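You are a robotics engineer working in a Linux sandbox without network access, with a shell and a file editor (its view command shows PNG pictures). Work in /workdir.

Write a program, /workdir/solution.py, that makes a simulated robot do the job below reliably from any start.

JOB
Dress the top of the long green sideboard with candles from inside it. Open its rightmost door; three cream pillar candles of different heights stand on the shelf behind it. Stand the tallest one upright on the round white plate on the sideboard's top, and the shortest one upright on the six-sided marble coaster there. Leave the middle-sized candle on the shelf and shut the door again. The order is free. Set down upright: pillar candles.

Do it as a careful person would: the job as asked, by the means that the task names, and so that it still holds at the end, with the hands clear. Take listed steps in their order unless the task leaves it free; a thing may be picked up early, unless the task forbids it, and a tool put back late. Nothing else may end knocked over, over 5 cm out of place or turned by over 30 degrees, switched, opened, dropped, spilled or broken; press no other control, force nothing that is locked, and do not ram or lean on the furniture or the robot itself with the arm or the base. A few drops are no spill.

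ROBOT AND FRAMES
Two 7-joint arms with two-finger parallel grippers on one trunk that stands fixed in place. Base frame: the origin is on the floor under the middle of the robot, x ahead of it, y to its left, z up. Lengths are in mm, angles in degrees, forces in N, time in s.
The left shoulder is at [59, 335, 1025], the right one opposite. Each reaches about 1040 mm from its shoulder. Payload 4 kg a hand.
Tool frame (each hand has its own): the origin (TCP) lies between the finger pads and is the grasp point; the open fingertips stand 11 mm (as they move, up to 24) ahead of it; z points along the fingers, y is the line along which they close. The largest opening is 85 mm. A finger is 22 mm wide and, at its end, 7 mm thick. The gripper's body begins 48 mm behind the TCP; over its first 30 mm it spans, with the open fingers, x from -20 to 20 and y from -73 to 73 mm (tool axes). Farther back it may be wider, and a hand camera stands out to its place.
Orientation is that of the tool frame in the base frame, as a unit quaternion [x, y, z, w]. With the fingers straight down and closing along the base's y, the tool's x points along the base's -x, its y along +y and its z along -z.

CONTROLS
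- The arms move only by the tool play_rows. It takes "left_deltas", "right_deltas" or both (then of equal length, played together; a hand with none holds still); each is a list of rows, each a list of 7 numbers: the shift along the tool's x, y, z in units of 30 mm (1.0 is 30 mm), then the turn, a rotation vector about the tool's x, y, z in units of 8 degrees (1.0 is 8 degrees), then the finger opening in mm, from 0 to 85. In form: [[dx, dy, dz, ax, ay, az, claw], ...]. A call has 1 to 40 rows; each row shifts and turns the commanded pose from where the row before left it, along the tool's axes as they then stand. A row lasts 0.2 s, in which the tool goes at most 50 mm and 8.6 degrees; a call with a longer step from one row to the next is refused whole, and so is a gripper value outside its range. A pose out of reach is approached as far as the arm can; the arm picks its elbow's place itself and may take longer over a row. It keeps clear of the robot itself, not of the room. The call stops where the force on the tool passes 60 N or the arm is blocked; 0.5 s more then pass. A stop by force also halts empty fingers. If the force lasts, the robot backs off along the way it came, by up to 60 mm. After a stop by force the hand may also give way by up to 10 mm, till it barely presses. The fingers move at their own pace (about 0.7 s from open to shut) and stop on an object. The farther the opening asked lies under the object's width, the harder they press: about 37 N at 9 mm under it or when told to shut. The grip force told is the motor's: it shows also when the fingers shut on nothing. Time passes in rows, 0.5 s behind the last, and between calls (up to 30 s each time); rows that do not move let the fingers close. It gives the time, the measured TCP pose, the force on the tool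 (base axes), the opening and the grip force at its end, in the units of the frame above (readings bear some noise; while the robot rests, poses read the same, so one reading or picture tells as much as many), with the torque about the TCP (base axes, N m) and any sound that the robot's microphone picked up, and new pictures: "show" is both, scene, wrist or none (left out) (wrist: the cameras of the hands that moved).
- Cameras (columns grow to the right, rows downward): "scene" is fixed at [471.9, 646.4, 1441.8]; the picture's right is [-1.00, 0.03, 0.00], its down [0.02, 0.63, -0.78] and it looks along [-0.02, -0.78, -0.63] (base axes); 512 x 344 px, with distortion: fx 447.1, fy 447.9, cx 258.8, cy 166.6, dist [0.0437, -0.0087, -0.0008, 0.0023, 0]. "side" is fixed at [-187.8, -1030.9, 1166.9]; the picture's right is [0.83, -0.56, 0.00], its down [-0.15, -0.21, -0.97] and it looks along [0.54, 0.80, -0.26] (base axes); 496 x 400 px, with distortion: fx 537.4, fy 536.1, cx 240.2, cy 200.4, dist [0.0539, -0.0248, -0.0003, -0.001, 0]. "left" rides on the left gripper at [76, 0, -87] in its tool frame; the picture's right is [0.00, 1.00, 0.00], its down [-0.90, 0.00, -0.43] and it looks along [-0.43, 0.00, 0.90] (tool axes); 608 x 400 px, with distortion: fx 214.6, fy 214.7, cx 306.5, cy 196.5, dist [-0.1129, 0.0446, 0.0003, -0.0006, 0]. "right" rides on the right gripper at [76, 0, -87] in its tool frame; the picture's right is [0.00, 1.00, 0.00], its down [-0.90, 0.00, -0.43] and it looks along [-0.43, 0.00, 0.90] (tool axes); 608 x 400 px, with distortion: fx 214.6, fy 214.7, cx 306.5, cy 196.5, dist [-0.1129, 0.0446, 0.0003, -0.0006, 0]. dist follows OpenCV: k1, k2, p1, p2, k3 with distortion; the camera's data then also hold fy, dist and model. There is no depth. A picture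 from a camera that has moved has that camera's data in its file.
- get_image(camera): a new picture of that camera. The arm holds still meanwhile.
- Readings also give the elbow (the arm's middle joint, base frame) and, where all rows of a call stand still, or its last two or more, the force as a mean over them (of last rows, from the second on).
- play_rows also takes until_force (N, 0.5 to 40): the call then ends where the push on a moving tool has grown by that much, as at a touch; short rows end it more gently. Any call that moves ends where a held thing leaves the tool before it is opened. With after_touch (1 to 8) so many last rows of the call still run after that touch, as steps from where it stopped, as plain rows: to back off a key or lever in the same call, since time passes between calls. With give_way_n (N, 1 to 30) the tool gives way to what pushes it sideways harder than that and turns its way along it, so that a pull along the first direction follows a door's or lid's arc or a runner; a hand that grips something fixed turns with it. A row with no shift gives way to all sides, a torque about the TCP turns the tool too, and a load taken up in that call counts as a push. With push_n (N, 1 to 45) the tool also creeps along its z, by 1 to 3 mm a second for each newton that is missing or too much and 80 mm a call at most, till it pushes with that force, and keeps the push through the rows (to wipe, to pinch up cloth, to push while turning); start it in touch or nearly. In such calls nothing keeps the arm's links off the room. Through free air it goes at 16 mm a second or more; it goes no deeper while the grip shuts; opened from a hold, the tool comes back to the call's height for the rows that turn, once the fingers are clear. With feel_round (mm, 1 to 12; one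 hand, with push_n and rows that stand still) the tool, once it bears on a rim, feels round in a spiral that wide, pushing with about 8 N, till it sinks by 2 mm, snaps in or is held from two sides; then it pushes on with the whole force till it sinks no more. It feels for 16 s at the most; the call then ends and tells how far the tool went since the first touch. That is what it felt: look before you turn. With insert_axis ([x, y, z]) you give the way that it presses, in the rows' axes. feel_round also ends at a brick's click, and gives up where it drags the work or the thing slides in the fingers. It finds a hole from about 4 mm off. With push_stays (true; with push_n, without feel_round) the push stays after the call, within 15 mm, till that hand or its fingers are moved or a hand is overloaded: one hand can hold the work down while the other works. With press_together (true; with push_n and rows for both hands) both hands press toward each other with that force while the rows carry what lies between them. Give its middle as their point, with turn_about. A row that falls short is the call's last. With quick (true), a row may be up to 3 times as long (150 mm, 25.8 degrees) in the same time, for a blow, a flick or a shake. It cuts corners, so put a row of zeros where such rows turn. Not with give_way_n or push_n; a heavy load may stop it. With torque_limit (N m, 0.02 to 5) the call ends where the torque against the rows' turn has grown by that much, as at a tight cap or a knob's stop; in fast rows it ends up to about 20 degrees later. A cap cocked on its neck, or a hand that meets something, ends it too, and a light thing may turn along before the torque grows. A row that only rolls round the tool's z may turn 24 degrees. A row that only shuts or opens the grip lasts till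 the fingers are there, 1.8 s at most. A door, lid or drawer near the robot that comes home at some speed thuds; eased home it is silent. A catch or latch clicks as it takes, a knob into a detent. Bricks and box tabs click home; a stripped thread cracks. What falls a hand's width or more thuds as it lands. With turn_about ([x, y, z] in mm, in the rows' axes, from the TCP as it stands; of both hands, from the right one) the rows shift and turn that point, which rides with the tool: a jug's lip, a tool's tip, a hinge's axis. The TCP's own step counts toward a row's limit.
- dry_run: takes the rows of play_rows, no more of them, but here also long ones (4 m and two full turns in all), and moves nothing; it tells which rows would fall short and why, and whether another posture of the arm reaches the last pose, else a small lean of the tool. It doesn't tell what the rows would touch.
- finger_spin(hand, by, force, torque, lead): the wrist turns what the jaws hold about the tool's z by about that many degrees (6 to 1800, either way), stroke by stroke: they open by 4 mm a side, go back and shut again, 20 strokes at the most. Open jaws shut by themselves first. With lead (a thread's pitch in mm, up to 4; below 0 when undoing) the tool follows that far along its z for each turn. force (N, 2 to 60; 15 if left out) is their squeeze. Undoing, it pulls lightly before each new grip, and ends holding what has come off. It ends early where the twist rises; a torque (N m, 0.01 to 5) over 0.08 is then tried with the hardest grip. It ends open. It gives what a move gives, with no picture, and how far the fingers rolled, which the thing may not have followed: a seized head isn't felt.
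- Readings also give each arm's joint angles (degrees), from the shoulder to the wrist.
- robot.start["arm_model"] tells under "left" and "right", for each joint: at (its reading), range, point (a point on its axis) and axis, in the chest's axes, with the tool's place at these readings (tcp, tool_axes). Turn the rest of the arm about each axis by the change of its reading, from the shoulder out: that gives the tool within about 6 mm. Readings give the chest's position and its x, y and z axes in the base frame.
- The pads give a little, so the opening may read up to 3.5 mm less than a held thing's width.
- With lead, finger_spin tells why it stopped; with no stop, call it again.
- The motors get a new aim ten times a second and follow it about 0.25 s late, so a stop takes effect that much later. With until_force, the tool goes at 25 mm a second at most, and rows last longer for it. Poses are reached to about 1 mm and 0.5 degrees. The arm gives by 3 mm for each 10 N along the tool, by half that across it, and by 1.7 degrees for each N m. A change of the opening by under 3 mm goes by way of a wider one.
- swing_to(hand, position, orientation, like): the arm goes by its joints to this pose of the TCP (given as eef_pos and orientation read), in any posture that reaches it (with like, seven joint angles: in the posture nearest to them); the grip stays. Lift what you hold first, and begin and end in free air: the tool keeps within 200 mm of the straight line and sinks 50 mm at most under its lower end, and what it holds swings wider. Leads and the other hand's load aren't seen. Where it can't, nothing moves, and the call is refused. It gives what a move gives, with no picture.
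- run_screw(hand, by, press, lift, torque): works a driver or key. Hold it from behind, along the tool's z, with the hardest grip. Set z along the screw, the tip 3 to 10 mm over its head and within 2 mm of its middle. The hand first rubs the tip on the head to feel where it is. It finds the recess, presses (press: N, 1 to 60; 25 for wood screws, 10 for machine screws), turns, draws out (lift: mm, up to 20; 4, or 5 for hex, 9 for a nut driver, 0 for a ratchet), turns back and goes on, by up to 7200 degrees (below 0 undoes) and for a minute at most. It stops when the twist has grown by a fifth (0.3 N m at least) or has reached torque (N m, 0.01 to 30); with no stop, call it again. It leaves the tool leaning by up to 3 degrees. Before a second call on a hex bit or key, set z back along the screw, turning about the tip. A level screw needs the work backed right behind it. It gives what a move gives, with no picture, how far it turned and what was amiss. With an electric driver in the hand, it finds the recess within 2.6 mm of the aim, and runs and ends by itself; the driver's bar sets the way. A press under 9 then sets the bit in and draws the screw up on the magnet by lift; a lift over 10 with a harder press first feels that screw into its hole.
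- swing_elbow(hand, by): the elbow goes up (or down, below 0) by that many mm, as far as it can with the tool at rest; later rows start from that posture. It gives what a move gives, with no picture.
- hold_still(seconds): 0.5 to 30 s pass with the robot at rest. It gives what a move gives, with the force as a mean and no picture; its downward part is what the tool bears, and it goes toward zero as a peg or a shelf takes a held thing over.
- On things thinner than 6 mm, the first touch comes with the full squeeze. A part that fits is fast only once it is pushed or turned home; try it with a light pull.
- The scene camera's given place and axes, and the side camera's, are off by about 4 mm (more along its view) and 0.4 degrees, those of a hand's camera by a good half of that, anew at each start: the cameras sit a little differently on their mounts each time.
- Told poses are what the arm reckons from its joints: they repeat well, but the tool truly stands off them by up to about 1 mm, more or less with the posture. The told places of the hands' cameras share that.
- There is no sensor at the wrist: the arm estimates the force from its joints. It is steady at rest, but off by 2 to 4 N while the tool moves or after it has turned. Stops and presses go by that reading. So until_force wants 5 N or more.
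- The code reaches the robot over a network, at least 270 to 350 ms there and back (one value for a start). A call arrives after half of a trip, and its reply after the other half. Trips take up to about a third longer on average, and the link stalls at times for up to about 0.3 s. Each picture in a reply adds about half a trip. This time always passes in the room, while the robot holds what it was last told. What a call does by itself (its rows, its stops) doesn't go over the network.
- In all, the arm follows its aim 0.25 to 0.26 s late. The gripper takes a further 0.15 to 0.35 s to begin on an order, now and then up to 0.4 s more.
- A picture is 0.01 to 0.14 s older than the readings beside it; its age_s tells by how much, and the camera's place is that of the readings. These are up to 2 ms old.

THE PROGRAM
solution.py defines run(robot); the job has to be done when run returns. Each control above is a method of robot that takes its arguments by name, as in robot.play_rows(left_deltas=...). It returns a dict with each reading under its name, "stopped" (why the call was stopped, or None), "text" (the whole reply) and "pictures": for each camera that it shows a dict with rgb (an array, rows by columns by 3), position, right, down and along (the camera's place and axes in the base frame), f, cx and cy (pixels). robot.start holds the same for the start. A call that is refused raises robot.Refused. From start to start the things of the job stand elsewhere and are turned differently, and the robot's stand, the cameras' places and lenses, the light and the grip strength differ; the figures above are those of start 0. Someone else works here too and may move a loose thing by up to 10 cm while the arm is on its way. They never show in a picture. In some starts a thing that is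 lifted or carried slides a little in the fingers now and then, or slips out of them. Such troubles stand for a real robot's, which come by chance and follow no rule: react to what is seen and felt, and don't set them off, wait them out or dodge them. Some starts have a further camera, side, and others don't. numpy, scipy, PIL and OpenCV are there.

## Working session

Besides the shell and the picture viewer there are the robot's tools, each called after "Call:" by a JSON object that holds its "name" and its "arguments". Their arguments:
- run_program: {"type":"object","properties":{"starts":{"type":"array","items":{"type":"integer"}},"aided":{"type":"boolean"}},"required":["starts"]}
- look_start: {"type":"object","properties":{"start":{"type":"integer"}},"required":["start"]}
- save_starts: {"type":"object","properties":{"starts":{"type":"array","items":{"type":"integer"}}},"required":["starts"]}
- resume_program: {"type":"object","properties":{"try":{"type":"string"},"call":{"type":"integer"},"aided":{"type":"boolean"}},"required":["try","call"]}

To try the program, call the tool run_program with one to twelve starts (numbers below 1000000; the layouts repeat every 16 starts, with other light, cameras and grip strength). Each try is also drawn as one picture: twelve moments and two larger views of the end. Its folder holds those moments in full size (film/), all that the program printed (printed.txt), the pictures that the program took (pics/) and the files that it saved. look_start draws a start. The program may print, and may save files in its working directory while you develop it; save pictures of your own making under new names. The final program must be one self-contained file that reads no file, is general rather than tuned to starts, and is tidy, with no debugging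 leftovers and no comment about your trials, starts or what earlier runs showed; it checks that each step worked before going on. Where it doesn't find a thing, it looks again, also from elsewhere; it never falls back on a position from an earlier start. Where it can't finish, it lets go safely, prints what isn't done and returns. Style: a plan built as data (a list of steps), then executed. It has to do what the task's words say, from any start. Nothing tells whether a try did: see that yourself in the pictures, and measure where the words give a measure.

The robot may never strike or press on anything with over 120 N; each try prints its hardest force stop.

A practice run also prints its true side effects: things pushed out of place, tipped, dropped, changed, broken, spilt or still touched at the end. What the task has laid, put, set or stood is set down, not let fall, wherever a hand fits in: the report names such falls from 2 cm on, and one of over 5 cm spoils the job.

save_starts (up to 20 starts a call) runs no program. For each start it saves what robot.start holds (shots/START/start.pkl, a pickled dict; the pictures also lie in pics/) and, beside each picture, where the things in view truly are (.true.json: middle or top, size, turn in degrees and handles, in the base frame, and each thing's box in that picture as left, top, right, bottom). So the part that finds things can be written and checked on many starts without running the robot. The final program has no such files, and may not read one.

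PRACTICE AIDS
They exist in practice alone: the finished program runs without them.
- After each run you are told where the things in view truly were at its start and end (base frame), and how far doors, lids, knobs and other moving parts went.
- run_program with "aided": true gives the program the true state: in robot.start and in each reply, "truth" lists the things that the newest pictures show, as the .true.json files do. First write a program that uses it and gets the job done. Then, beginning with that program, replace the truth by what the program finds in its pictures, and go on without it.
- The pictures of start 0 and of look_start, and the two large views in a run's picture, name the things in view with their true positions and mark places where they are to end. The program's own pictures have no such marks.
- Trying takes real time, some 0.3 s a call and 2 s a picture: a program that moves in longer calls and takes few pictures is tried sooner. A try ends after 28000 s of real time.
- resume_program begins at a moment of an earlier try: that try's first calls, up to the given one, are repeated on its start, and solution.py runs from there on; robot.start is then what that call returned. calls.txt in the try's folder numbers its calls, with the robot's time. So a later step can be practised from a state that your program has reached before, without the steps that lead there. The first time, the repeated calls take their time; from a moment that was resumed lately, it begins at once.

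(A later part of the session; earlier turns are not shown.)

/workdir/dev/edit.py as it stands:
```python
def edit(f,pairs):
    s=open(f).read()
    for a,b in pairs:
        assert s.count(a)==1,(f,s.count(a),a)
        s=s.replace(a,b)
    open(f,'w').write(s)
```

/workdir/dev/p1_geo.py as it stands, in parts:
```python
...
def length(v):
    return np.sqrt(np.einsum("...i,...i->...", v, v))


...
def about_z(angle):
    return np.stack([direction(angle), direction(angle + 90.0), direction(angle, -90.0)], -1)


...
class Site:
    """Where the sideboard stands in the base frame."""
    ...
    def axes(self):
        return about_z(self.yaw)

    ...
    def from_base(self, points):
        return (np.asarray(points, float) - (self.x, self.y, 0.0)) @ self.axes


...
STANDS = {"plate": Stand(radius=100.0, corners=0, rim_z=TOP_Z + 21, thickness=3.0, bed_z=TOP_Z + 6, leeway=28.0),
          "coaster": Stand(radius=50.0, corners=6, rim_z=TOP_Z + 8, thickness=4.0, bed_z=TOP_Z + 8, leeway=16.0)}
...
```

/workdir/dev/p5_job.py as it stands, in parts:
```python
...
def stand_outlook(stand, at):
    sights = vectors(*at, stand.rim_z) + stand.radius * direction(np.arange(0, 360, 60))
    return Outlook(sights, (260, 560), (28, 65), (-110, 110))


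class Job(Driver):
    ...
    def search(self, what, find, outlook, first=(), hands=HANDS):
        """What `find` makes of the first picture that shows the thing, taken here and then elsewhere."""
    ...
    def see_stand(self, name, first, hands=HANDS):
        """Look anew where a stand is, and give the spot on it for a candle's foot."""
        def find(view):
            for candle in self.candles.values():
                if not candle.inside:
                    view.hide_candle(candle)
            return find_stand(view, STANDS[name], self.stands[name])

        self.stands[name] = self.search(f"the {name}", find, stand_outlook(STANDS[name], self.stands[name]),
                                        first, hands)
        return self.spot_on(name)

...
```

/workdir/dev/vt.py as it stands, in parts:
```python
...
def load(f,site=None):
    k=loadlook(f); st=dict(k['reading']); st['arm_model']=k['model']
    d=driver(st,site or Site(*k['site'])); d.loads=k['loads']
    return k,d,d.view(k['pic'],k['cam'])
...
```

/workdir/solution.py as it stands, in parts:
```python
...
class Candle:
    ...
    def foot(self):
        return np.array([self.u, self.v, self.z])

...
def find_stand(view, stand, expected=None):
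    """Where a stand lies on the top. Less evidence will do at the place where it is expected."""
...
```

Call:
{"name": "run_program", "arguments": {"starts": [200,201,202,203,204,205,206,207,208,209,210,211]}}

```text
start 200: the program ran to its end; ended at 305 s after 126 calls; force stops 0; side effects: none; picture: runs/024_start200/film.png
truly, at the start (base frame, mm): fourth sideboard door middle [650.0, 80.0, 484.0], turned to 0.0 degrees (shut 0.0, open 108.0); side plate middle [827.0, 28.0, 770.0], turned 138.0 degrees; marble coaster middle [689.0, 203.0, 764.0], turned -86.0 degrees; right lamp price tag middle [776.0, 253.0, 1151.0], turned to -0.0 degrees (shut -2.0, open 150.0); bowl price tag middle [595.0, 451.0, 862.0], turned to -0.0 degrees (shut -2.0, open 150.0); right marble lamp middle [817.0, 293.0, 1143.0], turned -45.0 degrees
truly, at the end (base frame, mm): fourth sideboard door middle [650.0, 80.0, 484.0], turned to 0.0 degrees (shut 0.0, open 108.0); tall pillar candle middle [825.0, 25.0, 836.0], turned 173.0 degrees; side plate middle [827.0, 28.0, 770.0], turned 138.0 degrees; short pillar candle middle [689.0, 204.0, 805.0], turned -158.0 degrees; marble coaster middle [689.0, 203.0, 764.0], turned -86.0 degrees; right lamp price tag middle [776.0, 253.0, 1151.0], turned to -0.0 degrees (shut -2.0, open 150.0); bowl price tag middle [595.0, 451.0, 862.0], turned to -0.0 degrees (shut -2.0, open 150.0); right marble lamp middle [817.0, 293.0, 1143.0], turned -45.0 degrees
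truly, parts that move: fourth sideboard door turns from 0 (shut) to 108 (open) degrees: 0 at the start, 0 to 89.6 on the way, 0 at the end; right lamp price tag turns from -2 (shut) to 150 (open) degrees: -0 at the start, -0 to -0 on the way, -0 at the end; bowl price tag turns from -2 (shut) to 150 (open) degrees: -0 at the start, -0 to -0 on the way, -0 at the end; painting price tag turns from -2 (shut) to 150 (open) degrees: 0 at the start, 0 to 0 on the way, 0 at the end; third sideboard door turns from 0 (shut) to 100 (open) degrees: 0 at the start, 0 to 0 on the way, 0 at the end

start 201: the program ran to its end; ended at 351 s after 149 calls; force stops 0; side effects: none; picture: runs/024_start201/film.png
truly, at the start (base frame, mm): fourth sideboard door middle [646.0, -297.0, 484.0], turned to 0.0 degrees (shut 0.0, open 108.0); side plate middle [627.0, -520.0, 770.0], turned -51.0 degrees; marble coaster middle [772.0, -310.0, 764.0], turned 108.0 degrees; right marble lamp middle [859.0, -463.0, 1143.0], turned -135.0 degrees; right lamp price tag middle [819.0, -422.0, 1151.0], turned to -0.0 degrees (shut -2.0, open 150.0)
truly, at the end (base frame, mm): fourth sideboard door middle [646.0, -297.0, 484.0], turned to 0.0 degrees (shut 0.0, open 108.0); tall pillar candle middle [630.0, -520.0, 836.0], turned 118.0 degrees; side plate middle [627.0, -520.0, 770.0], turned -51.0 degrees; short pillar candle middle [771.0, -301.0, 805.0], turned 55.0 degrees; marble coaster middle [772.0, -310.0, 764.0], turned 108.0 degrees; right marble lamp middle [859.0, -463.0, 1143.0], turned -135.0 degrees; right lamp price tag middle [819.0, -422.0, 1151.0], turned to -0.0 degrees (shut -2.0, open 150.0); right marble lamp knob middle [835.0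, -439.0, 1288.0], turned to 90.0 degrees (shut 0.0, open 90.0)
truly, parts that move: fourth sideboard door turns from 0 (shut) to 108 (open) degrees: 0 at the start, 0 to 65.8 on the way, 0 at the end; right lamp price tag turns from -2 (shut) to 150 (open) degrees: -0 at the start, -0 to -0 on the way, -0 at the end; bowl price tag turns from -2 (shut) to 150 (open) degrees: -0 at the start, -0 to -0 on the way, -0 at the end; third sideboard door turns from 0 (shut) to 100 (open) degrees: 0 at the start, 0 to 0 on the way, 0 at the end; painting price tag turns from -2 (shut) to 150 (open) degrees: 0 at the start, 0 to 0 on the way, 0 at the end; right marble lamp knob turns from 0 (shut) to 90 (open) degrees: 90 at the start, 90 to 90 on the way, 90 at the end

start 202: the program ran to its end; ended at 383 s after 174 calls; force stops 0; side effects: none; picture: runs/024_start202/film.png
truly, at the start (base frame, mm): fourth sideboard door middle [667.0, -53.0, 484.0], turned to 0.0 degrees (shut 0.0, open 108.0); side plate middle [759.0, -194.0, 770.0], turned -4.0 degrees; marble coaster middle [886.0, 114.0, 764.0], turned -81.0 degrees
truly, at the end (base frame, mm): fourth sideboard door middle [666.0, -53.0, 484.0], turned to 0.0 degrees (shut 0.0, open 108.0); tall pillar candle middle [761.0, -194.0, 836.0], turned 151.0 degrees; side plate middle [759.0, -194.0, 770.0], turned -4.0 degrees; short pillar candle middle [885.0, 119.0, 805.0], turned 106.0 degrees; marble coaster middle [886.0, 114.0, 764.0], turned -81.0 degrees
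truly, parts that move: fourth sideboard door turns from 0 (shut) to 108 (open) degrees: 0 at the start, 0 to 70 on the way, 0 at the end; bowl price tag turns from -2 (shut) to 150 (open) degrees: -0 at the start, -0 to -0 on the way, -0 at the end; right lamp price tag turns from -2 (shut) to 150 (open) degrees: -0 at the start, -0 to -0 on the way, -0 at the end; third sideboard door turns from 0 (shut) to 100 (open) degrees: 0 at the start, 0 to 0 on the way, 0 at the end; painting price tag turns from -2 (shut) to 150 (open) degrees: 0 at the start, 0 to 0 on the way, 0 at the end

start 203: the program ran to its end; ended at 337 s after 138 calls; force stops 0; side effects: none; picture: runs/024_start203/film.png
truly, at the start (base frame, mm): fourth sideboard door middle [650.0, 80.0, 484.0], turned to 0.0 degrees (shut 0.0, open 108.0); side plate middle [902.0, 94.0, 770.0], turned -128.0 degrees; marble coaster middle [675.0, 164.0, 764.0], turned 18.0 degrees; right lamp price tag middle [776.0, 253.0, 1151.0], turned to -0.0 degrees (shut -2.0, open 150.0); bowl price tag middle [594.0, 451.0, 862.0], turned to -0.0 degrees (shut -2.0, open 150.0); right marble lamp middle [817.0, 294.0, 1143.0], turned -45.0 degrees; right marble lamp knob middle [792.0, 270.0, 1288.0], turned to 90.0 degrees (shut 0.0, open 90.0)
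truly, at the end (base frame, mm): fourth sideboard door middle [650.0, 80.0, 484.0], turned to 0.0 degrees (shut 0.0, open 108.0); tall pillar candle middle [902.0, 95.0, 836.0], turned 178.0 degrees; side plate middle [902.0, 94.0, 770.0], turned -128.0 degrees; short pillar candle middle [671.0, 153.0, 805.0], turned -141.0 degrees; marble coaster middle [675.0, 164.0, 764.0], turned 18.0 degrees; right lamp price tag middle [776.0, 253.0, 1151.0], turned to -0.0 degrees (shut -2.0, open 150.0); bowl price tag middle [594.0, 451.0, 862.0], turned to -0.0 degrees (shut -2.0, open 150.0); right marble lamp middle [817.0, 294.0, 1143.0], turned -45.0 degrees; right marble lamp knob middle [792.0, 270.0, 1288.0], turned to 90.0 degrees (shut 0.0, open 90.0)
truly, parts that move: fourth sideboard door turns from 0 (shut) to 108 (open) degrees: 0 at the start, 0 to 89.9 on the way, 0 at the end; right lamp price tag turns from -2 (shut) to 150 (open) degrees: -0 at the start, -0 to -0 on the way, -0 at the end; bowl price tag turns from -2 (shut) to 150 (open) degrees: -0 at the start, -0 to -0 on the way, -0 at the end; right marble lamp knob turns from 0 (shut) to 90 (open) degrees: 90 at the start, 90 to 90 on the way, 90 at the end; painting price tag turns from -2 (shut) to 150 (open) degrees: 0 at the start, 0 to 0 on the way, 0 at the end; third sideboard door turns from 0 (shut) to 100 (open) degrees: 0 at the start, 0 to 0 on the way, 0 at the end

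start 204: the program ran to its end; ended at 308 s after 134 calls; force stops 0; side effects: none; picture: runs/024_start204/film.png
truly, at the start (base frame, mm): fourth sideboard door middle [580.0, 80.0, 484.0], turned to 0.0 degrees (shut 0.0, open 108.0); side plate middle [783.0, 63.0, 770.0], turned 42.0 degrees; marble coaster middle [543.0, 187.0, 764.0], turned 61.0 degrees; right lamp price tag middle [705.0, 253.0, 1151.0], turned to -0.0 degrees (shut -2.0, open 150.0); bowl price tag middle [524.0, 451.0, 862.0], turned to -0.0 degrees (shut -2.0, open 150.0); right marble lamp middle [746.0, 294.0, 1143.0], turned -45.0 degrees; right marble lamp knob middle [722.0, 270.0, 1288.0], turned to 90.0 degrees (shut 0.0, open 90.0)
truly, at the end (base frame, mm): fourth sideboard door middle [580.0, 80.0, 484.0], turned to -0.0 degrees (shut 0.0, open 108.0); tall pillar candle middle [784.0, 60.0, 836.0], turned -120.0 degrees; side plate middle [783.0, 63.0, 770.0], turned 42.0 degrees; short pillar candle middle [546.0, 185.0, 805.0], turned -47.0 degrees; marble coaster middle [543.0, 187.0, 764.0], turned 61.0 degrees; right lamp price tag middle [705.0, 253.0, 1151.0], turned to -0.0 degrees (shut -2.0, open 150.0); bowl price tag middle [524.0, 451.0, 862.0], turned to -0.0 degrees (shut -2.0, open 150.0); right marble lamp middle [746.0, 294.0, 1143.0], turned -45.0 degrees; right marble lamp knob middle [722.0, 270.0, 1288.0], turned to 90.0 degrees (shut 0.0, open 90.0)
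truly, parts that move: fourth sideboard door turns from 0 (shut) to 108 (open) degrees: 0 at the start, 0 to 81.8 on the way, -0 at the end; right lamp price tag turns from -2 (shut) to 150 (open) degrees: -0 at the start, -0 to -0 on the way, -0 at the end; bowl price tag turns from -2 (shut) to 150 (open) degrees: -0 at the start, -0 to -0 on the way, -0 at the end; right marble lamp knob turns from 0 (shut) to 90 (open) degrees: 90 at the start, 90 to 90 on the way, 90 at the end; third sideboard door turns from 0 (shut) to 100 (open) degrees: 0 at the start, 0 to 0 on the way, 0 at the end

start 205: the program ran to its end; ended at 289 s after 124 calls; force stops 0; side effects: none; picture: runs/024_start205/film.png
truly, at the start (base frame, mm): fourth sideboard door middle [667.0, -53.0, 484.0], turned to 0.0 degrees (shut 0.0, open 108.0); side plate middle [744.0, -169.0, 770.0], turned -180.0 degrees; marble coaster middle [896.0, 143.0, 764.0], turned -46.0 degrees
truly, at the end (base frame, mm): fourth sideboard door middle [667.0, -53.0, 484.0], turned to 0.0 degrees (shut 0.0, open 108.0); tall pillar candle middle [745.0, -169.0, 836.0], turned -113.0 degrees; side plate middle [744.0, -169.0, 770.0], turned -180.0 degrees; short pillar candle middle [892.0, 147.0, 805.0], turned 75.0 degrees; marble coaster middle [896.0, 143.0, 764.0], turned -46.0 degrees
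truly, parts that move: fourth sideboard door turns from 0 (shut) to 108 (open) degrees: 0 at the start, 0 to 70.4 on the way, 0 at the end; bowl price tag turns from -2 (shut) to 150 (open) degrees: -0 at the start, -0 to -0 on the way, -0 at the end; right lamp price tag turns from -2 (shut) to 150 (open) degrees: -0 at the start, -0 to -0 on the way, -0 at the end; third sideboard door turns from 0 (shut) to 100 (open) degrees: 0 at the start, 0 to 0 on the way, 0 at the end; painting price tag turns from -2 (shut) to 150 (open) degrees: 0 at the start, 0 to 0 on the way, 0 at the end

start 206: the program ran to its end; ended at 275 s after 118 calls; force stops 0; side effects: none; picture: runs/024_start206/film.png
truly, at the start (base frame, mm): fourth sideboard door middle [580.0, 151.0, 484.0], turned to 0.0 degrees (shut 0.0, open 108.0); side plate middle [757.0, 121.0, 770.0], turned -45.0 degrees; marble coaster middle [519.0, 366.0, 764.0], turned 94.0 degrees; bowl price tag middle [524.0, 522.0, 862.0], turned to -0.0 degrees (shut -2.0, open 150.0); right lamp price tag middle [705.0, 324.0, 1151.0], turned to -0.0 degrees (shut -2.0, open 150.0); right marble lamp middle [746.0, 364.0, 1143.0], turned -45.0 degrees; onyx bowl middle [321.0, 742.0, 866.0], turned -45.0 degrees
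truly, at the end (base frame, mm): fourth sideboard door middle [580.0, 151.0, 484.0], turned to 0.0 degrees (shut 0.0, open 108.0); tall pillar candle middle [755.0, 118.0, 836.0], turned -103.0 degrees; side plate middle [757.0, 121.0, 770.0], turned -45.0 degrees; short pillar candle middle [522.0, 369.0, 805.0], turned 175.0 degrees; marble coaster middle [519.0, 366.0, 764.0], turned 94.0 degrees; bowl price tag middle [524.0, 522.0, 862.0], turned to -0.0 degrees (shut -2.0, open 150.0); right lamp price tag middle [705.0, 324.0, 1151.0], turned to -0.0 degrees (shut -2.0, open 150.0); right marble lamp middle [746.0, 364.0, 1143.0], turned -45.0 degrees; onyx bowl middle [321.0, 742.0, 866.0], turned -45.0 degrees
truly, parts that move: fourth sideboard door turns from 0 (shut) to 108 (open) degrees: 0 at the start, 0 to 89.9 on the way, 0 at the end; bowl price tag turns from -2 (shut) to 150 (open) degrees: -0 at the start, -0 to -0 on the way, -0 at the end; right lamp price tag turns from -2 (shut) to 150 (open) degrees: -0 at the start, -0 to -0 on the way, -0 at the end; third sideboard door turns from 0 (shut) to 100 (open) degrees: 0 at the start, 0 to 0 on the way, 0 at the end; painting price tag turns from -2 (shut) to 150 (open) degrees: 0 at the start, 0 to 0 on the way, 0 at the end

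start 207: the program ran to its end; ended at 307 s after 129 calls; force stops 0; side effects: none; picture: runs/024_start207/film.png
truly, at the start (base frame, mm): fourth sideboard door middle [667.0, 47.0, 484.0], turned to 0.0 degrees (shut 0.0, open 108.0); side plate middle [770.0, -100.0, 770.0], turned -90.0 degrees; marble coaster middle [892.0, 241.0, 764.0], turned -89.0 degrees; right lamp price tag middle [878.0, 80.0, 1151.0], turned to -0.0 degrees (shut -2.0, open 150.0)
truly, at the end (base frame, mm): fourth sideboard door middle [667.0, 47.0, 484.0], turned to 0.0 degrees (shut 0.0, open 108.0); tall pillar candle middle [767.0, -109.0, 836.0], turned 171.0 degrees; side plate middle [770.0, -100.0, 770.0], turned -90.0 degrees; short pillar candle middle [890.0, 239.0, 805.0], turned 77.0 degrees; marble coaster middle [892.0, 241.0, 764.0], turned -89.0 degrees; right lamp price tag middle [878.0, 80.0, 1151.0], turned to -0.0 degrees (shut -2.0, open 150.0)
truly, parts that move: fourth sideboard door turns from 0 (shut) to 108 (open) degrees: 0 at the start, 0 to 71 on the way, 0 at the end; right lamp price tag turns from -2 (shut) to 150 (open) degrees: -0 at the start, -0 to -0 on the way, -0 at the end; bowl price tag turns from -2 (shut) to 150 (open) degrees: -0 at the start, -0 to -0 on the way, -0 at the end; third sideboard door turns from 0 (shut) to 100 (open) degrees: 0 at the start, 0 to 0 on the way, 0 at the end; painting price tag turns from -2 (shut) to 150 (open) degrees: 0 at the start, 0 to 0 on the way, 0 at the end; furniture polish spray trigger turns from 0 (shut) to 20 (open) degrees: -0 at the start, -0 to -0 on the way, -0 at the end; accent lamp knob turns from 0 (shut) to 90 (open) degrees: 0 at the start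, 0 to 0 on the way, 0 at the end

start 208: the program ran to its end; ended at 397 s after 165 calls; force stops 0; side effects: none; picture: runs/024_start208/film.png
truly, at the start (base frame, mm): fourth sideboard door middle [667.0, -53.0, 484.0], turned to 0.0 degrees (shut 0.0, open 108.0); side plate middle [755.0, -154.0, 770.0], turned -175.0 degrees; marble coaster middle [767.0, 28.0, 764.0], turned -86.0 degrees
truly, at the end (base frame, mm): fourth sideboard door middle [667.0, -53.0, 484.0], turned to 0.0 degrees (shut 0.0, open 108.0); tall pillar candle middle [759.0, -153.0, 836.0], turned -119.0 degrees; side plate middle [755.0, -154.0, 770.0], turned -175.0 degrees; short pillar candle middle [769.0, 31.0, 805.0], turned -118.0 degrees; marble coaster middle [767.0, 28.0, 764.0], turned -86.0 degrees
truly, parts that move: fourth sideboard door turns from 0 (shut) to 108 (open) degrees: 0 at the start, 0 to 68.4 on the way, 0 at the end; bowl price tag turns from -2 (shut) to 150 (open) degrees: -0 at the start, -0 to -0 on the way, -0 at the end; right lamp price tag turns from -2 (shut) to 150 (open) degrees: -0 at the start, -0 to -0 on the way, -0 at the end; third sideboard door turns from 0 (shut) to 100 (open) degrees: 0 at the start, 0 to 0 on the way, 0 at the end; painting price tag turns from -2 (shut) to 150 (open) degrees: 0 at the start, 0 to 0 on the way, 0 at the end

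start 209: the program ran to its end; ended at 286 s after 114 calls; force stops 0; side effects: none; picture: runs/024_start209/film.png
truly, at the start (base frame, mm): fourth sideboard door middle [667.0, 47.0, 484.0], turned to 0.0 degrees (shut 0.0, open 108.0); side plate middle [849.0, -124.0, 770.0], turned -93.0 degrees; marble coaster middle [805.0, 233.0, 764.0], turned -27.0 degrees; bowl price tag middle [889.0, 348.0, 862.0], turned to -0.0 degrees (shut -2.0, open 150.0); right lamp price tag middle [878.0, 80.0, 1151.0], turned to -0.0 degrees (shut -2.0, open 150.0)
truly, at the end (base frame, mm): fourth sideboard door middle [667.0, 47.0, 484.0], turned to -0.0 degrees (shut 0.0, open 108.0); tall pillar candle middle [846.0, -126.0, 836.0], turned 159.0 degrees; side plate middle [849.0, -124.0, 770.0], turned -93.0 degrees; short pillar candle middle [805.0, 230.0, 805.0], turned -137.0 degrees; marble coaster middle [805.0, 233.0, 764.0], turned -27.0 degrees; bowl price tag middle [889.0, 348.0, 862.0], turned to -0.0 degrees (shut -2.0, open 150.0); right lamp price tag middle [878.0, 80.0, 1151.0], turned to -0.0 degrees (shut -2.0, open 150.0)
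truly, parts that move: fourth sideboard door turns from 0 (shut) to 108 (open) degrees: 0 at the start, 0 to 70.1 on the way, -0 at the end; bowl price tag turns from -2 (shut) to 150 (open) degrees: -0 at the start, -0 to -0 on the way, -0 at the end; right lamp price tag turns from -2 (shut) to 150 (open) degrees: -0 at the start, -0 to -0 on the way, -0 at the end; third sideboard door turns from 0 (shut) to 100 (open) degrees: 0 at the start, 0 to 0 on the way, 0 at the end; painting price tag turns from -2 (shut) to 150 (open) degrees: 0 at the start, 0 to 0 on the way, 0 at the end

start 210: the program ran to its end; ended at 302 s after 134 calls; force stops 0; side effects: none; picture: runs/024_start210/film.png
truly, at the start (base frame, mm): fourth sideboard door middle [667.0, -3.0, 484.0], turned to 0.0 degrees (shut 0.0, open 108.0); side plate middle [770.0, -150.0, 770.0], turned -90.0 degrees; marble coaster middle [872.0, 221.0, 764.0], turned -66.0 degrees
truly, at the end (base frame, mm): fourth sideboard door middle [666.0, -3.0, 484.0], turned to 0.1 degrees (shut 0.0, open 108.0); tall pillar candle middle [769.0, -150.0, 836.0], turned 30.0 degrees; side plate middle [770.0, -150.0, 770.0], turned -90.0 degrees; short pillar candle middle [870.0, 220.0, 805.0], turned 131.0 degrees; marble coaster middle [872.0, 221.0, 764.0], turned -66.0 degrees
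truly, parts that move: fourth sideboard door turns from 0 (shut) to 108 (open) degrees: 0 at the start, 0 to 67.7 on the way, 0.1 at the end; bowl price tag turns from -2 (shut) to 150 (open) degrees: -0 at the start, -0 to -0 on the way, -0 at the end; right lamp price tag turns from -2 (shut) to 150 (open) degrees: -0 at the start, -0 to -0 on the way, -0 at the end; third sideboard door turns from 0 (shut) to 100 (open) degrees: 0 at the start, 0 to 0 on the way, 0 at the end; painting price tag turns from -2 (shut) to 150 (open) degrees: 0 at the start, 0 to 0 on the way, 0 at the end

start 211: the program ran to its end; ended at 291 s after 122 calls; force stops 0; side effects: none; picture: runs/024_start211/film.png
truly, at the start (base frame, mm): fourth sideboard door middle [667.0, -53.0, 484.0], turned to 0.0 degrees (shut 0.0, open 108.0); side plate middle [770.0, -200.0, 770.0], turned -90.0 degrees; marble coaster middle [779.0, -20.0, 764.0], turned -29.0 degrees
truly, at the end (base frame, mm): fourth sideboard door middle [667.0, -53.0, 484.0], turned to 0.0 degrees (shut 0.0, open 108.0); tall pillar candle middle [770.0, -201.0, 836.0], turned -15.0 degrees; side plate middle [770.0, -200.0, 770.0], turned -90.0 degrees; short pillar candle middle [784.0, -11.0, 805.0], turned 173.0 degrees; marble coaster middle [779.0, -20.0, 764.0], turned -29.0 degrees
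truly, parts that move: fourth sideboard door turns from 0 (shut) to 108 (open) degrees: 0 at the start, 0 to 69.8 on the way, 0 at the end; bowl price tag turns from -2 (shut) to 150 (open) degrees: -0 at the start, -0 to -0 on the way, -0 at the end; right lamp price tag turns from -2 (shut) to 150 (open) degrees: -0 at the start, -0 to -0 on the way, -0 at the end; third sideboard door turns from 0 (shut) to 100 (open) degrees: 0 at the start, 0 to 0 on the way, 0 at the end; painting price tag turns from -2 (shut) to 150 (open) degrees: 0 at the start, 0 to 0 on the way, 0 at the end
```

```bash
cd /workdir/dev && rm -f /tmp/m.png && cat > ends.py <<'PY'
import sys,glob,cv2,numpy as np
ims=[]
for d in sorted(glob.glob(f'/workdir/runs/{sys.argv[1]}_start*')):
    fr=sorted(glob.glob(d+'/film/*.png')); im=cv2.imread(fr[-1]); im=cv2.resize(im,(448,300)); im=(255*(im/255.)**.8).astype(np.uint8)
    cv2.putText(im,d.split('start')[1],(5,20),0,.7,(0,255,255),2); ims.append(im)
    print(d.split('/')[-1],repr(open(d+'/printed.txt').read()[:200]))
while len(ims)%3: ims.append(ims[0]*0)
cv2.imwrite('/tmp/m.png',np.vstack([np.hstack(ims[i:i+3]) for i in range(0,len(ims),3)]))
PY
python3 ends.py 024
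```

```text
024_start200 ''
024_start201 ''
024_start202 ''
024_start203 ''
024_start204 ''
024_start205 ''
024_start206 ''
024_start207 ''
024_start208 ''
024_start209 ''
024_start210 ''
024_start211 ''
```

View /tmp/m.png

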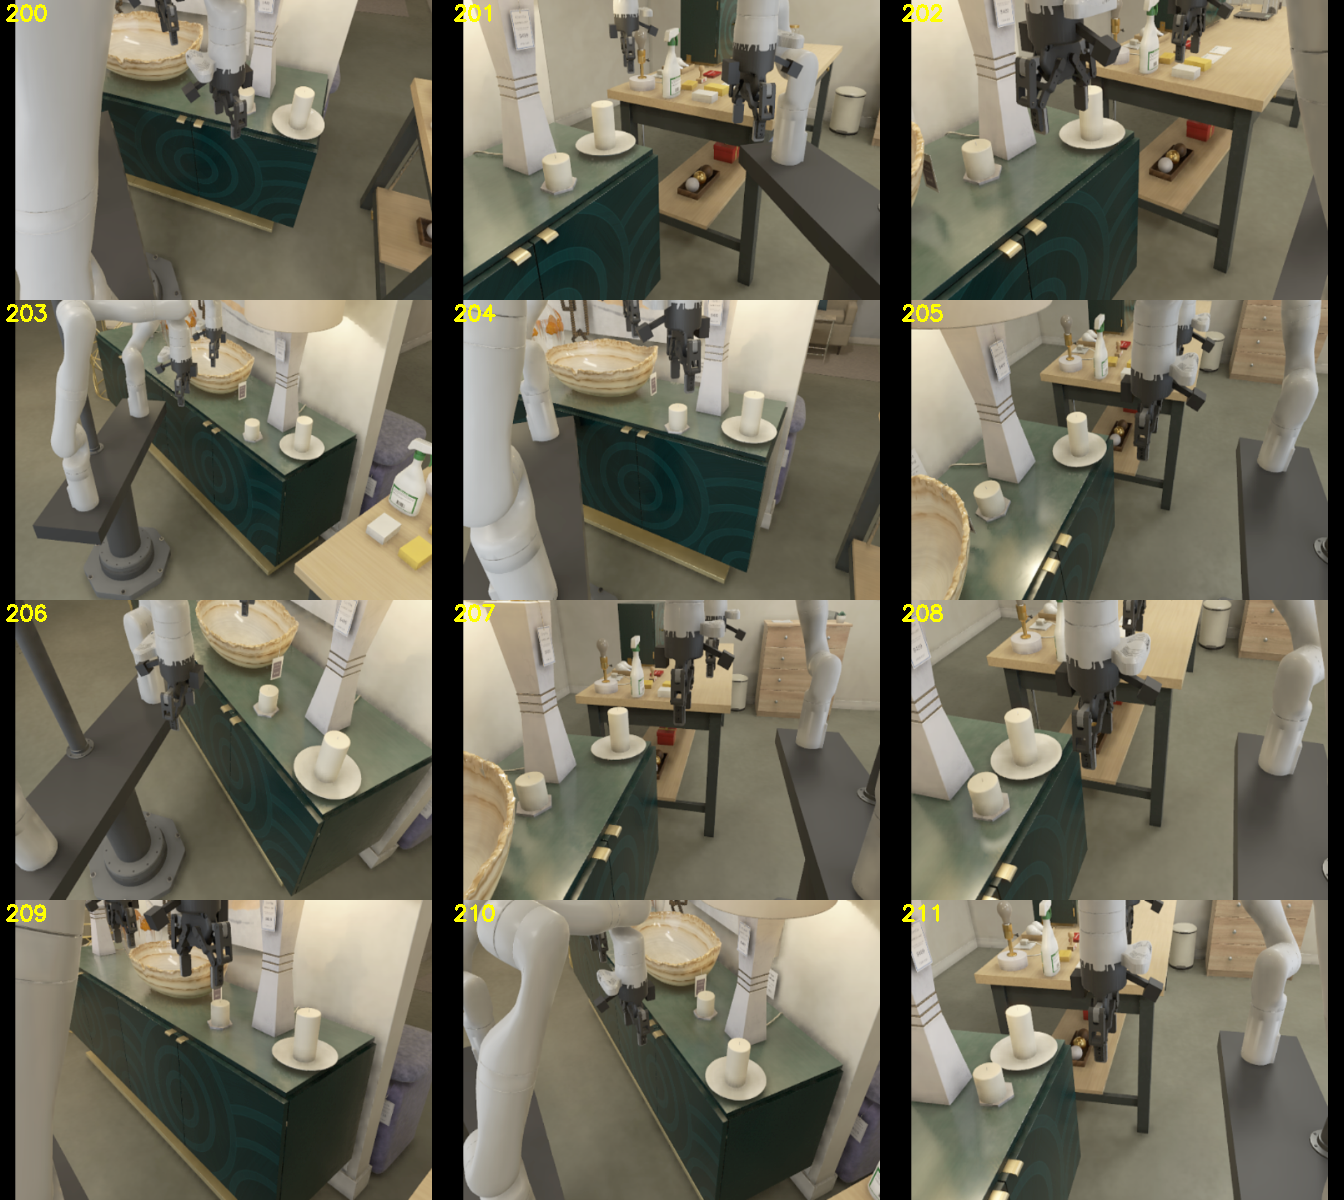

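```bash
cd /workdir/dev && export OMP_NUM_THREADS=1 OPENBLAS_NUM_THREADS=1 && cat > t14.py <<'PY'
exec(open('/workdir/dev/vt.py').read())
exec(open('/workdir/dev/p5_job.py').read())
import glob
np.set_printoptions(precision=0,suppress=True)
out=[]
for run in sorted(sum((glob.glob(f'/workdir/runs/{p}*') for p in sys.argv[1:]),[])):
    ks=[pickle.load(open(f,'rb')) for f in sorted(glob.glob(run+'/look*.pkl'))]
    for i,k in enumerate(ks):
        if i and k['where'].startswith('search<is_placed') and 'hover' in ks[i-1]['where']:
            p=ks[i-1]; e=p['errand']; S=Site(*k['site']); n=e['name']; tn={'tallest':'tall pillar candle','shortest':'short pillar candle'}[n]; sn,stn={'tallest':('plate','side plate'),'shortest':('coaster','marble coaster')}[n]
            if stn not in k['truth']: continue
            c=S.from_base(k['truth'][tn]['centre'])[:2]; s=S.from_base(k['truth'][stn]['centre'])[:2]; aim=np.array(k['candles'][n][:2])
            ax=S.axes.T@Rotation.from_quat(p['reading'][e['hand']+'_orientation']).as_matrix(); h=np.degrees(np.arctan2(ax[1,2],ax[0,2])); R=about_z(h)[:2,:2]
            out.append((length(c-s),run.split('/')[-1],n[:5],'off',(c-s)@R,'stand err',(aim-s)@R,'hand err',(c-aim)@R,'tilt',p['truth'][tn].get('tilt'),{a:round(float(b)) for a,b in e['grip'].items()}))
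for n in ('short','talle'):
    E=np.array([o[0] for o in out if o[2]==n]); print(n,len(E),np.percentile(E,[50,75,90,100]))
for o in sorted(out,key=lambda o:-o[0])[:14]: print('%.0f'%o[0],*o[1:])
A=np.array([np.r_[o[6],o[8]] for o in out]); print('mean',A.mean(0).round(1).tolist(),'sd',A.std(0).round(1).tolist())
PY
python3 t14.py 017 018 019 022 023; for s in 202 208; do echo $s; awk '{print $4}' ../runs/024_start$s/calls.txt | cut -c1 | tr -d '\n'; echo; ls ../runs/024_start$s/pics | grep -c png; done
```

```text
short 23 [ 3.  6.  9. 12.]
talle 20 [ 4.  5.  7. 10.]
12 018_start93 short off [-12.  -3.] stand err [-8. -2.] hand err [-4. -1.] tilt 0 {'rise': 44, 'ahead': 0, 'pitch': 22, 'roll': 0}
11 018_start83 short off [-7. -8.] stand err [-7. -9.] hand err [-0.  1.] tilt 1 {'rise': 46, 'ahead': -1, 'pitch': 21, 'roll': 0}
10 018_start83 talle off [-9.  4.] stand err [-4.  4.] hand err [-5. -0.] tilt 1 {'rise': 81, 'ahead': 0, 'pitch': 15, 'roll': 0}
9 018_start90 short off [-8.  4.] stand err [-0.  3.] hand err [-8.  1.] tilt 0 {'rise': 33, 'ahead': 6, 'pitch': 30, 'roll': 0}
8 017_start64 talle off [-0.  8.] stand err [-0.  7.] hand err [0. 2.] tilt 2 {'rise': 80, 'ahead': -1, 'pitch': 13, 'roll': 0}
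8 017_start64 short off [8. 2.] stand err [2. 3.] hand err [ 6. -1.] tilt 0 {'rise': 33, 'ahead': 6, 'pitch': 30, 'roll': 0}
7 018_start85 talle off [-4. -6.] stand err [ 2. -5.] hand err [-6. -1.] tilt 2 {'rise': 80, 'ahead': 1, 'pitch': 15, 'roll': 0}
7 017_start73 short off [6. 2.] stand err [3. 1.] hand err [3. 1.] tilt 1 {'rise': 36, 'ahead': 6, 'pitch': 26, 'roll': 0}
6 018_start85 short off [-5. -4.] stand err [-2. -6.] hand err [-3.  3.] tilt 0 {'rise': 33, 'ahead': 5, 'pitch': 26, 'roll': 0}
6 018_start82 talle off [ 6. -2.] stand err [ 1. -1.] hand err [ 5. -0.] tilt 0 {'rise': 66, 'ahead': 0, 'pitch': 22, 'roll': 0}
5 019_start48 talle off [-5.  1.] stand err [-0.  0.] hand err [-5.  0.] tilt 1 {'rise': 79, 'ahead': 0, 'pitch': 15, 'roll': 0}
5 019_start95 talle off [-4.  3.] stand err [-2.  3.] hand err [-2. -0.] tilt 0 {'rise': 67, 'ahead': 6, 'pitch': 26, 'roll': 0}
5 018_start95 short off [ 5. -0.] stand err [3. 0.] hand err [ 2. -0.] tilt 0 {'rise': 43, 'ahead': 0, 'pitch': 26, 'roll': 0}
5 018_start88 short off [-4. -3.] stand err [-3. -2.] hand err [-1. -1.] tilt 0 {'rise': 32, 'ahead': 7, 'pitch': 26, 'roll': 0}
mean [-1.2, -0.3, -0.3, -0.0] sd [2.5, 2.8, 2.8, 1.2]
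202
sgsgpsgppppppppppppgpssgssssssgpgpgpgpgpgppgpgppgppgpggppppggsssssgpgpgpgpgpppppsgpsgpgpgpgpgpgpgppgpgpppppppsgssssssgpgpgpgpgppgpgpgpppgpggppppggsssspsgsppppppppppppgpssss
54
208
sgsgpssgpppppppppppgpssgssssssgpgpgpgpgpppppsgssssgpgpgpgpgpgpgpppppppppsgssssssgpgpgpgpgppgpgpgpppgpggppppggsssgpgpgpgpgpgppgpgpgpppgpggppppggspsgppppppppppppgpssss
52
```

View /workdir/runs/024_start202/film.png

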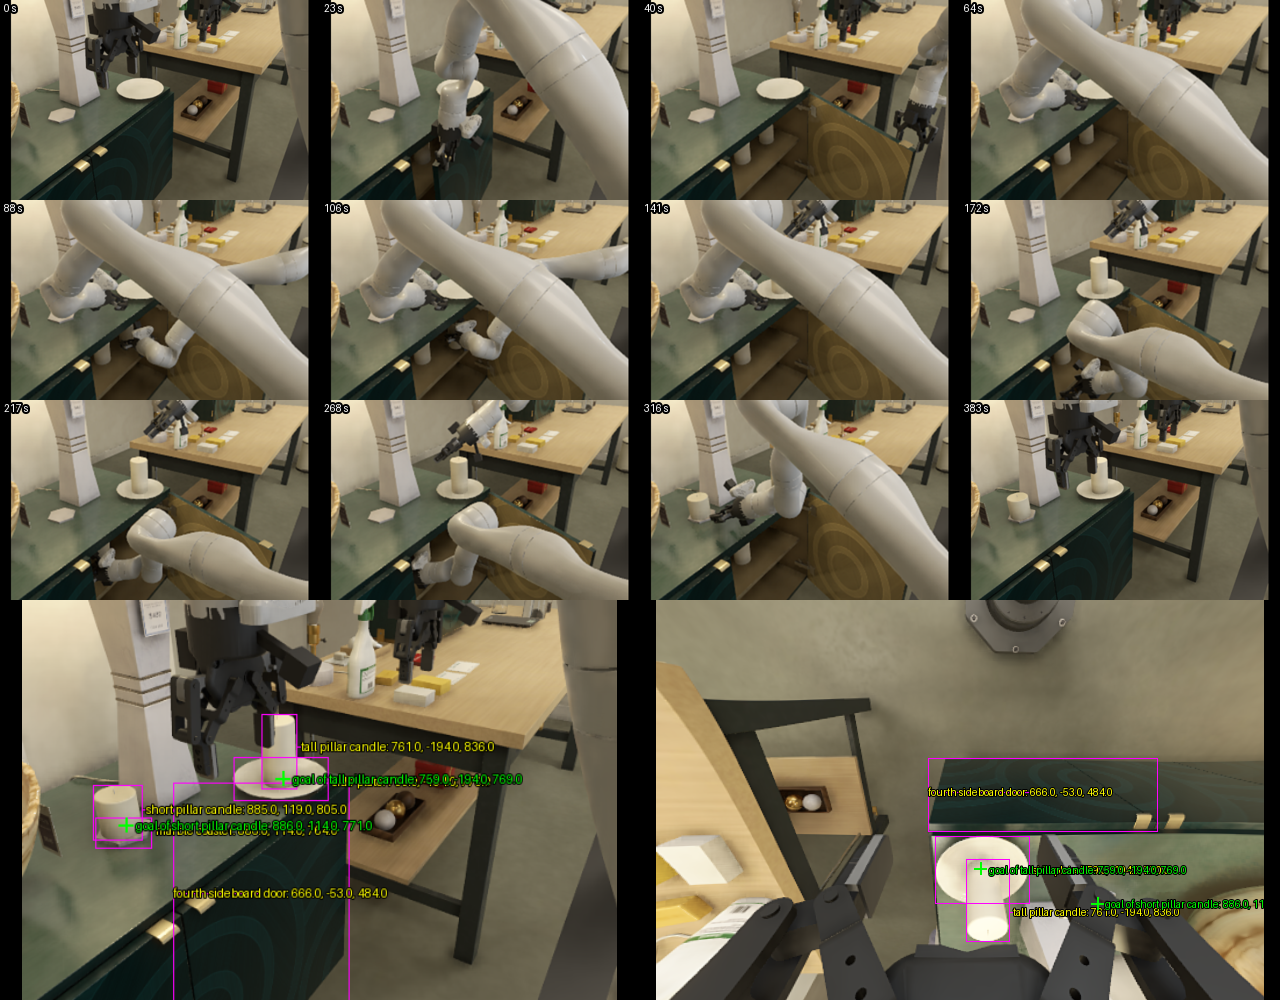

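```bash
cd /workdir/dev && export OMP_NUM_THREADS=1 OPENBLAS_NUM_THREADS=1 && cat > t15.py <<'PY'
exec(open('/workdir/dev/vt.py').read())
exec(open('/workdir/dev/p5_job.py').read())
import glob
np.set_printoptions(precision=0,suppress=True)
out=[]
for run in sorted(sum((glob.glob(f'/workdir/runs/{p}*') for p in sys.argv[1:]),[])):
    ks=[pickle.load(open(f,'rb')) for f in sorted(glob.glob(run+'/look*.pkl'))]
    for name,stn,cn in (('plate','side plate','tallest'),('coaster','marble coaster','shortest')):
        f=[i for i,k in enumerate(ks) if 'find_stands' in k['where']]; w=[i for i,k in enumerate(ks) if 'see_stand<hover' in k['where'] and k['errand'] and k['errand']['name']==cn]
        if not f or not w or stn not in ks[-1]['truth']: continue
        S=Site(*ks[-1]['site']); t=S.from_base(ks[-1]['truth'][stn]['centre']); row=[]
        for i in (f[-1],w[-1]):
            eye=S.from_base(ks[i]['pic']['position']); d=length(eye-t); el=np.degrees(np.arcsin((eye-t)[2]/d)); row.append((np.array(ks[i+1]['stands'][name])-t[:2],d,el))
        out.append((run.split('/')[-1],name,row))
def W(d,el): return (np.sin(np.radians(el))/(d+300))**2
for name in STANDS:
    R=[r for _,n,r in out if n==name]
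    for lab,f in (('first',lambda a,b:a[0]),('watch',lambda a,b:b[0]),('mean',lambda a,b:(a[0]+b[0])/2),('weighted',lambda a,b:(a[0]*W(*a[1:])+b[0]*W(*b[1:]))/(W(*a[1:])+W(*b[1:])))):
        E=np.array([length(f(*r)) for r in R]); print(name,lab,len(E),np.percentile(E,[50,90,100]).round(1).tolist())
for run,n,r in sorted(out,key=lambda o:-length(o[2][1][0]))[:7]: print(run,n,*[f'{e} d{d:.0f} el{el:.0f}' for e,d,el in r])
PY
python3 t15.py 012 013 014 017 018 019; grep -h "short-tcp\|set_down" ../runs/018_start90/log.txt | cut -c1-120 | tail -11; grep -h "tall -tcp\|set_down" ../runs/018_start85/log.txt | cut -c1-120 | head -11
```

```text
plate first 38 [3.0, 4.8, 6.4]
plate watch 38 [3.6, 6.6, 8.4]
plate mean 38 [2.3, 4.1, 7.3]
plate weighted 38 [2.3, 3.9, 6.5]
coaster first 41 [2.8, 5.0, 6.9]
coaster watch 41 [3.5, 6.6, 10.9]
coaster mean 41 [2.6, 4.6, 6.8]
coaster weighted 41 [2.5, 3.9, 6.4]
018_start83 coaster [-3. -1.] d317 el58 [-7. -9.] d319 el33
014_start57 coaster [1. 2.] d394 el51 [ 8. -2.] d433 el31
014_start57 plate [2. 6.] d358 el57 [2. 8.] d548 el31
018_start93 coaster [-1. -2.] d427 el44 [-8. -2.] d439 el30
013_start23 plate [2. 3.] d395 el42 [-6. -5.] d540 el40
013_start34 plate [-4. -2.] d392 el42 [-4.  6.] d517 el30
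018_start85 coaster [ 3. -2.] d306 el74 [-0. -7.] d508 el31
78 look 25 left close_in<run_errand<fetch short-tcp[88 6 4] tilt0 z475
80 look 26 left close_in<run_errand<fetch short-tcp[54 3 3] tilt0 z475
83 look 27 left see_seat<lift<run_errand short-tcp[4 0 3] tilt0 z475
85 look 28 left see_seat<check_grip<secure short-tcp[4 1 4] tilt0 z489
88 look 29 left see_seat<check_grip<secure short-tcp[4 1 4] tilt2 z488
90 look 30 left see_seat<check_grip<carry_out short-tcp[4 1 3] tilt0 z488
92 look 31 left see_seat<check_grip<hover short-tcp[4 0 3] tilt0 z804
94 look 32 right search<see_stand<hover short-tcp[3 1 3] tilt0 z805
95 look 33 left see_seat<check_grip<hover short-tcp[3 1 4] tilt0 z805
97 t=225.4 set_down<run_errand<fetch l [211.0 417.4 803.3] e=31.9 F [4 1 3] gap 68.8 q [2 74 -42 72 -49 -44 70] stopped 
98 t=226.9 set_gap<release<set_down l [210.2 418.6 803.8]  F [4 0 2] gap 85.1 q [2 73 -42 71 -50 -44 71]  
39 look 10 left close_in<run_errand<fetch tall -tcp[78 -28 -11] tilt0 z475
41 look 11 left close_in<run_errand<fetch tall -tcp[45 -17 -10] tilt0 z475
44 look 12 left see_seat<lift<run_errand tall -tcp[-1 1 -10] tilt0 z475
46 look 13 left see_seat<check_grip<secure tall -tcp[-1 2 -11] tilt0 z488
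48 look 14 left see_seat<check_grip<secure tall -tcp[-2 2 -11] tilt2 z487
51 look 15 left see_seat<check_grip<carry_out tall -tcp[-1 2 -11] tilt2 z487
53 look 16 left see_seat<check_grip<hover tall -tcp[-2 1 -10] tilt3 z802
55 look 17 right search<see_stand<hover tall -tcp[-2 0 -11] tilt2 z803
56 look 18 left see_seat<check_grip<hover tall -tcp[-2 0 -11] tilt2 z803
58 t=138.2 set_down<run_errand<fetch l [105.4 94.8 847.8] e=32.1 F [2 1 -1] gap 69.1 q [57 74 29 65 66 51 -130] stopped 
59 t=139.6 set_gap<release<set_down l [104.7 95.2 848.4]  F [1 0 2] gap 85.2 q [57 74 28 65 66 51 -129]  
```

```bash
cd /workdir/dev && python3 - <<'PY'
from edit import edit
edit('p5_job.py',[('''        """Look anew where a stand is, and give the spot on it for a candle's foot."""
        def find(view):
''','''        """Look anew where a stand is, and give the spot on it for a candle's foot. Like sightings are averaged."""
        known = self.stands[name]

        def find(view):
'''),
('''            return find_stand(view, STANDS[name], self.stands[name])

        self.stands[name] = self.search(f"the {name}", find, stand_outlook(STANDS[name], self.stands[name]),
                                        first, hands)
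''','''            return find_stand(view, STANDS[name], known)

        seen = self.search(f"the {name}", find, stand_outlook(STANDS[name], known), first, hands)
        self.stands[name] = (known + seen) / 2 if length(seen - known) < 14 else seen
''')])
PY
./build.sh && cp ../solution.py bak/final_2.py && awk 'length>120' ../solution.py; md5sum ../solution.py
```

```text
1708 ../solution.py
f3f779f0bad508cad8ba720be71b27eb  ../solution.py
```

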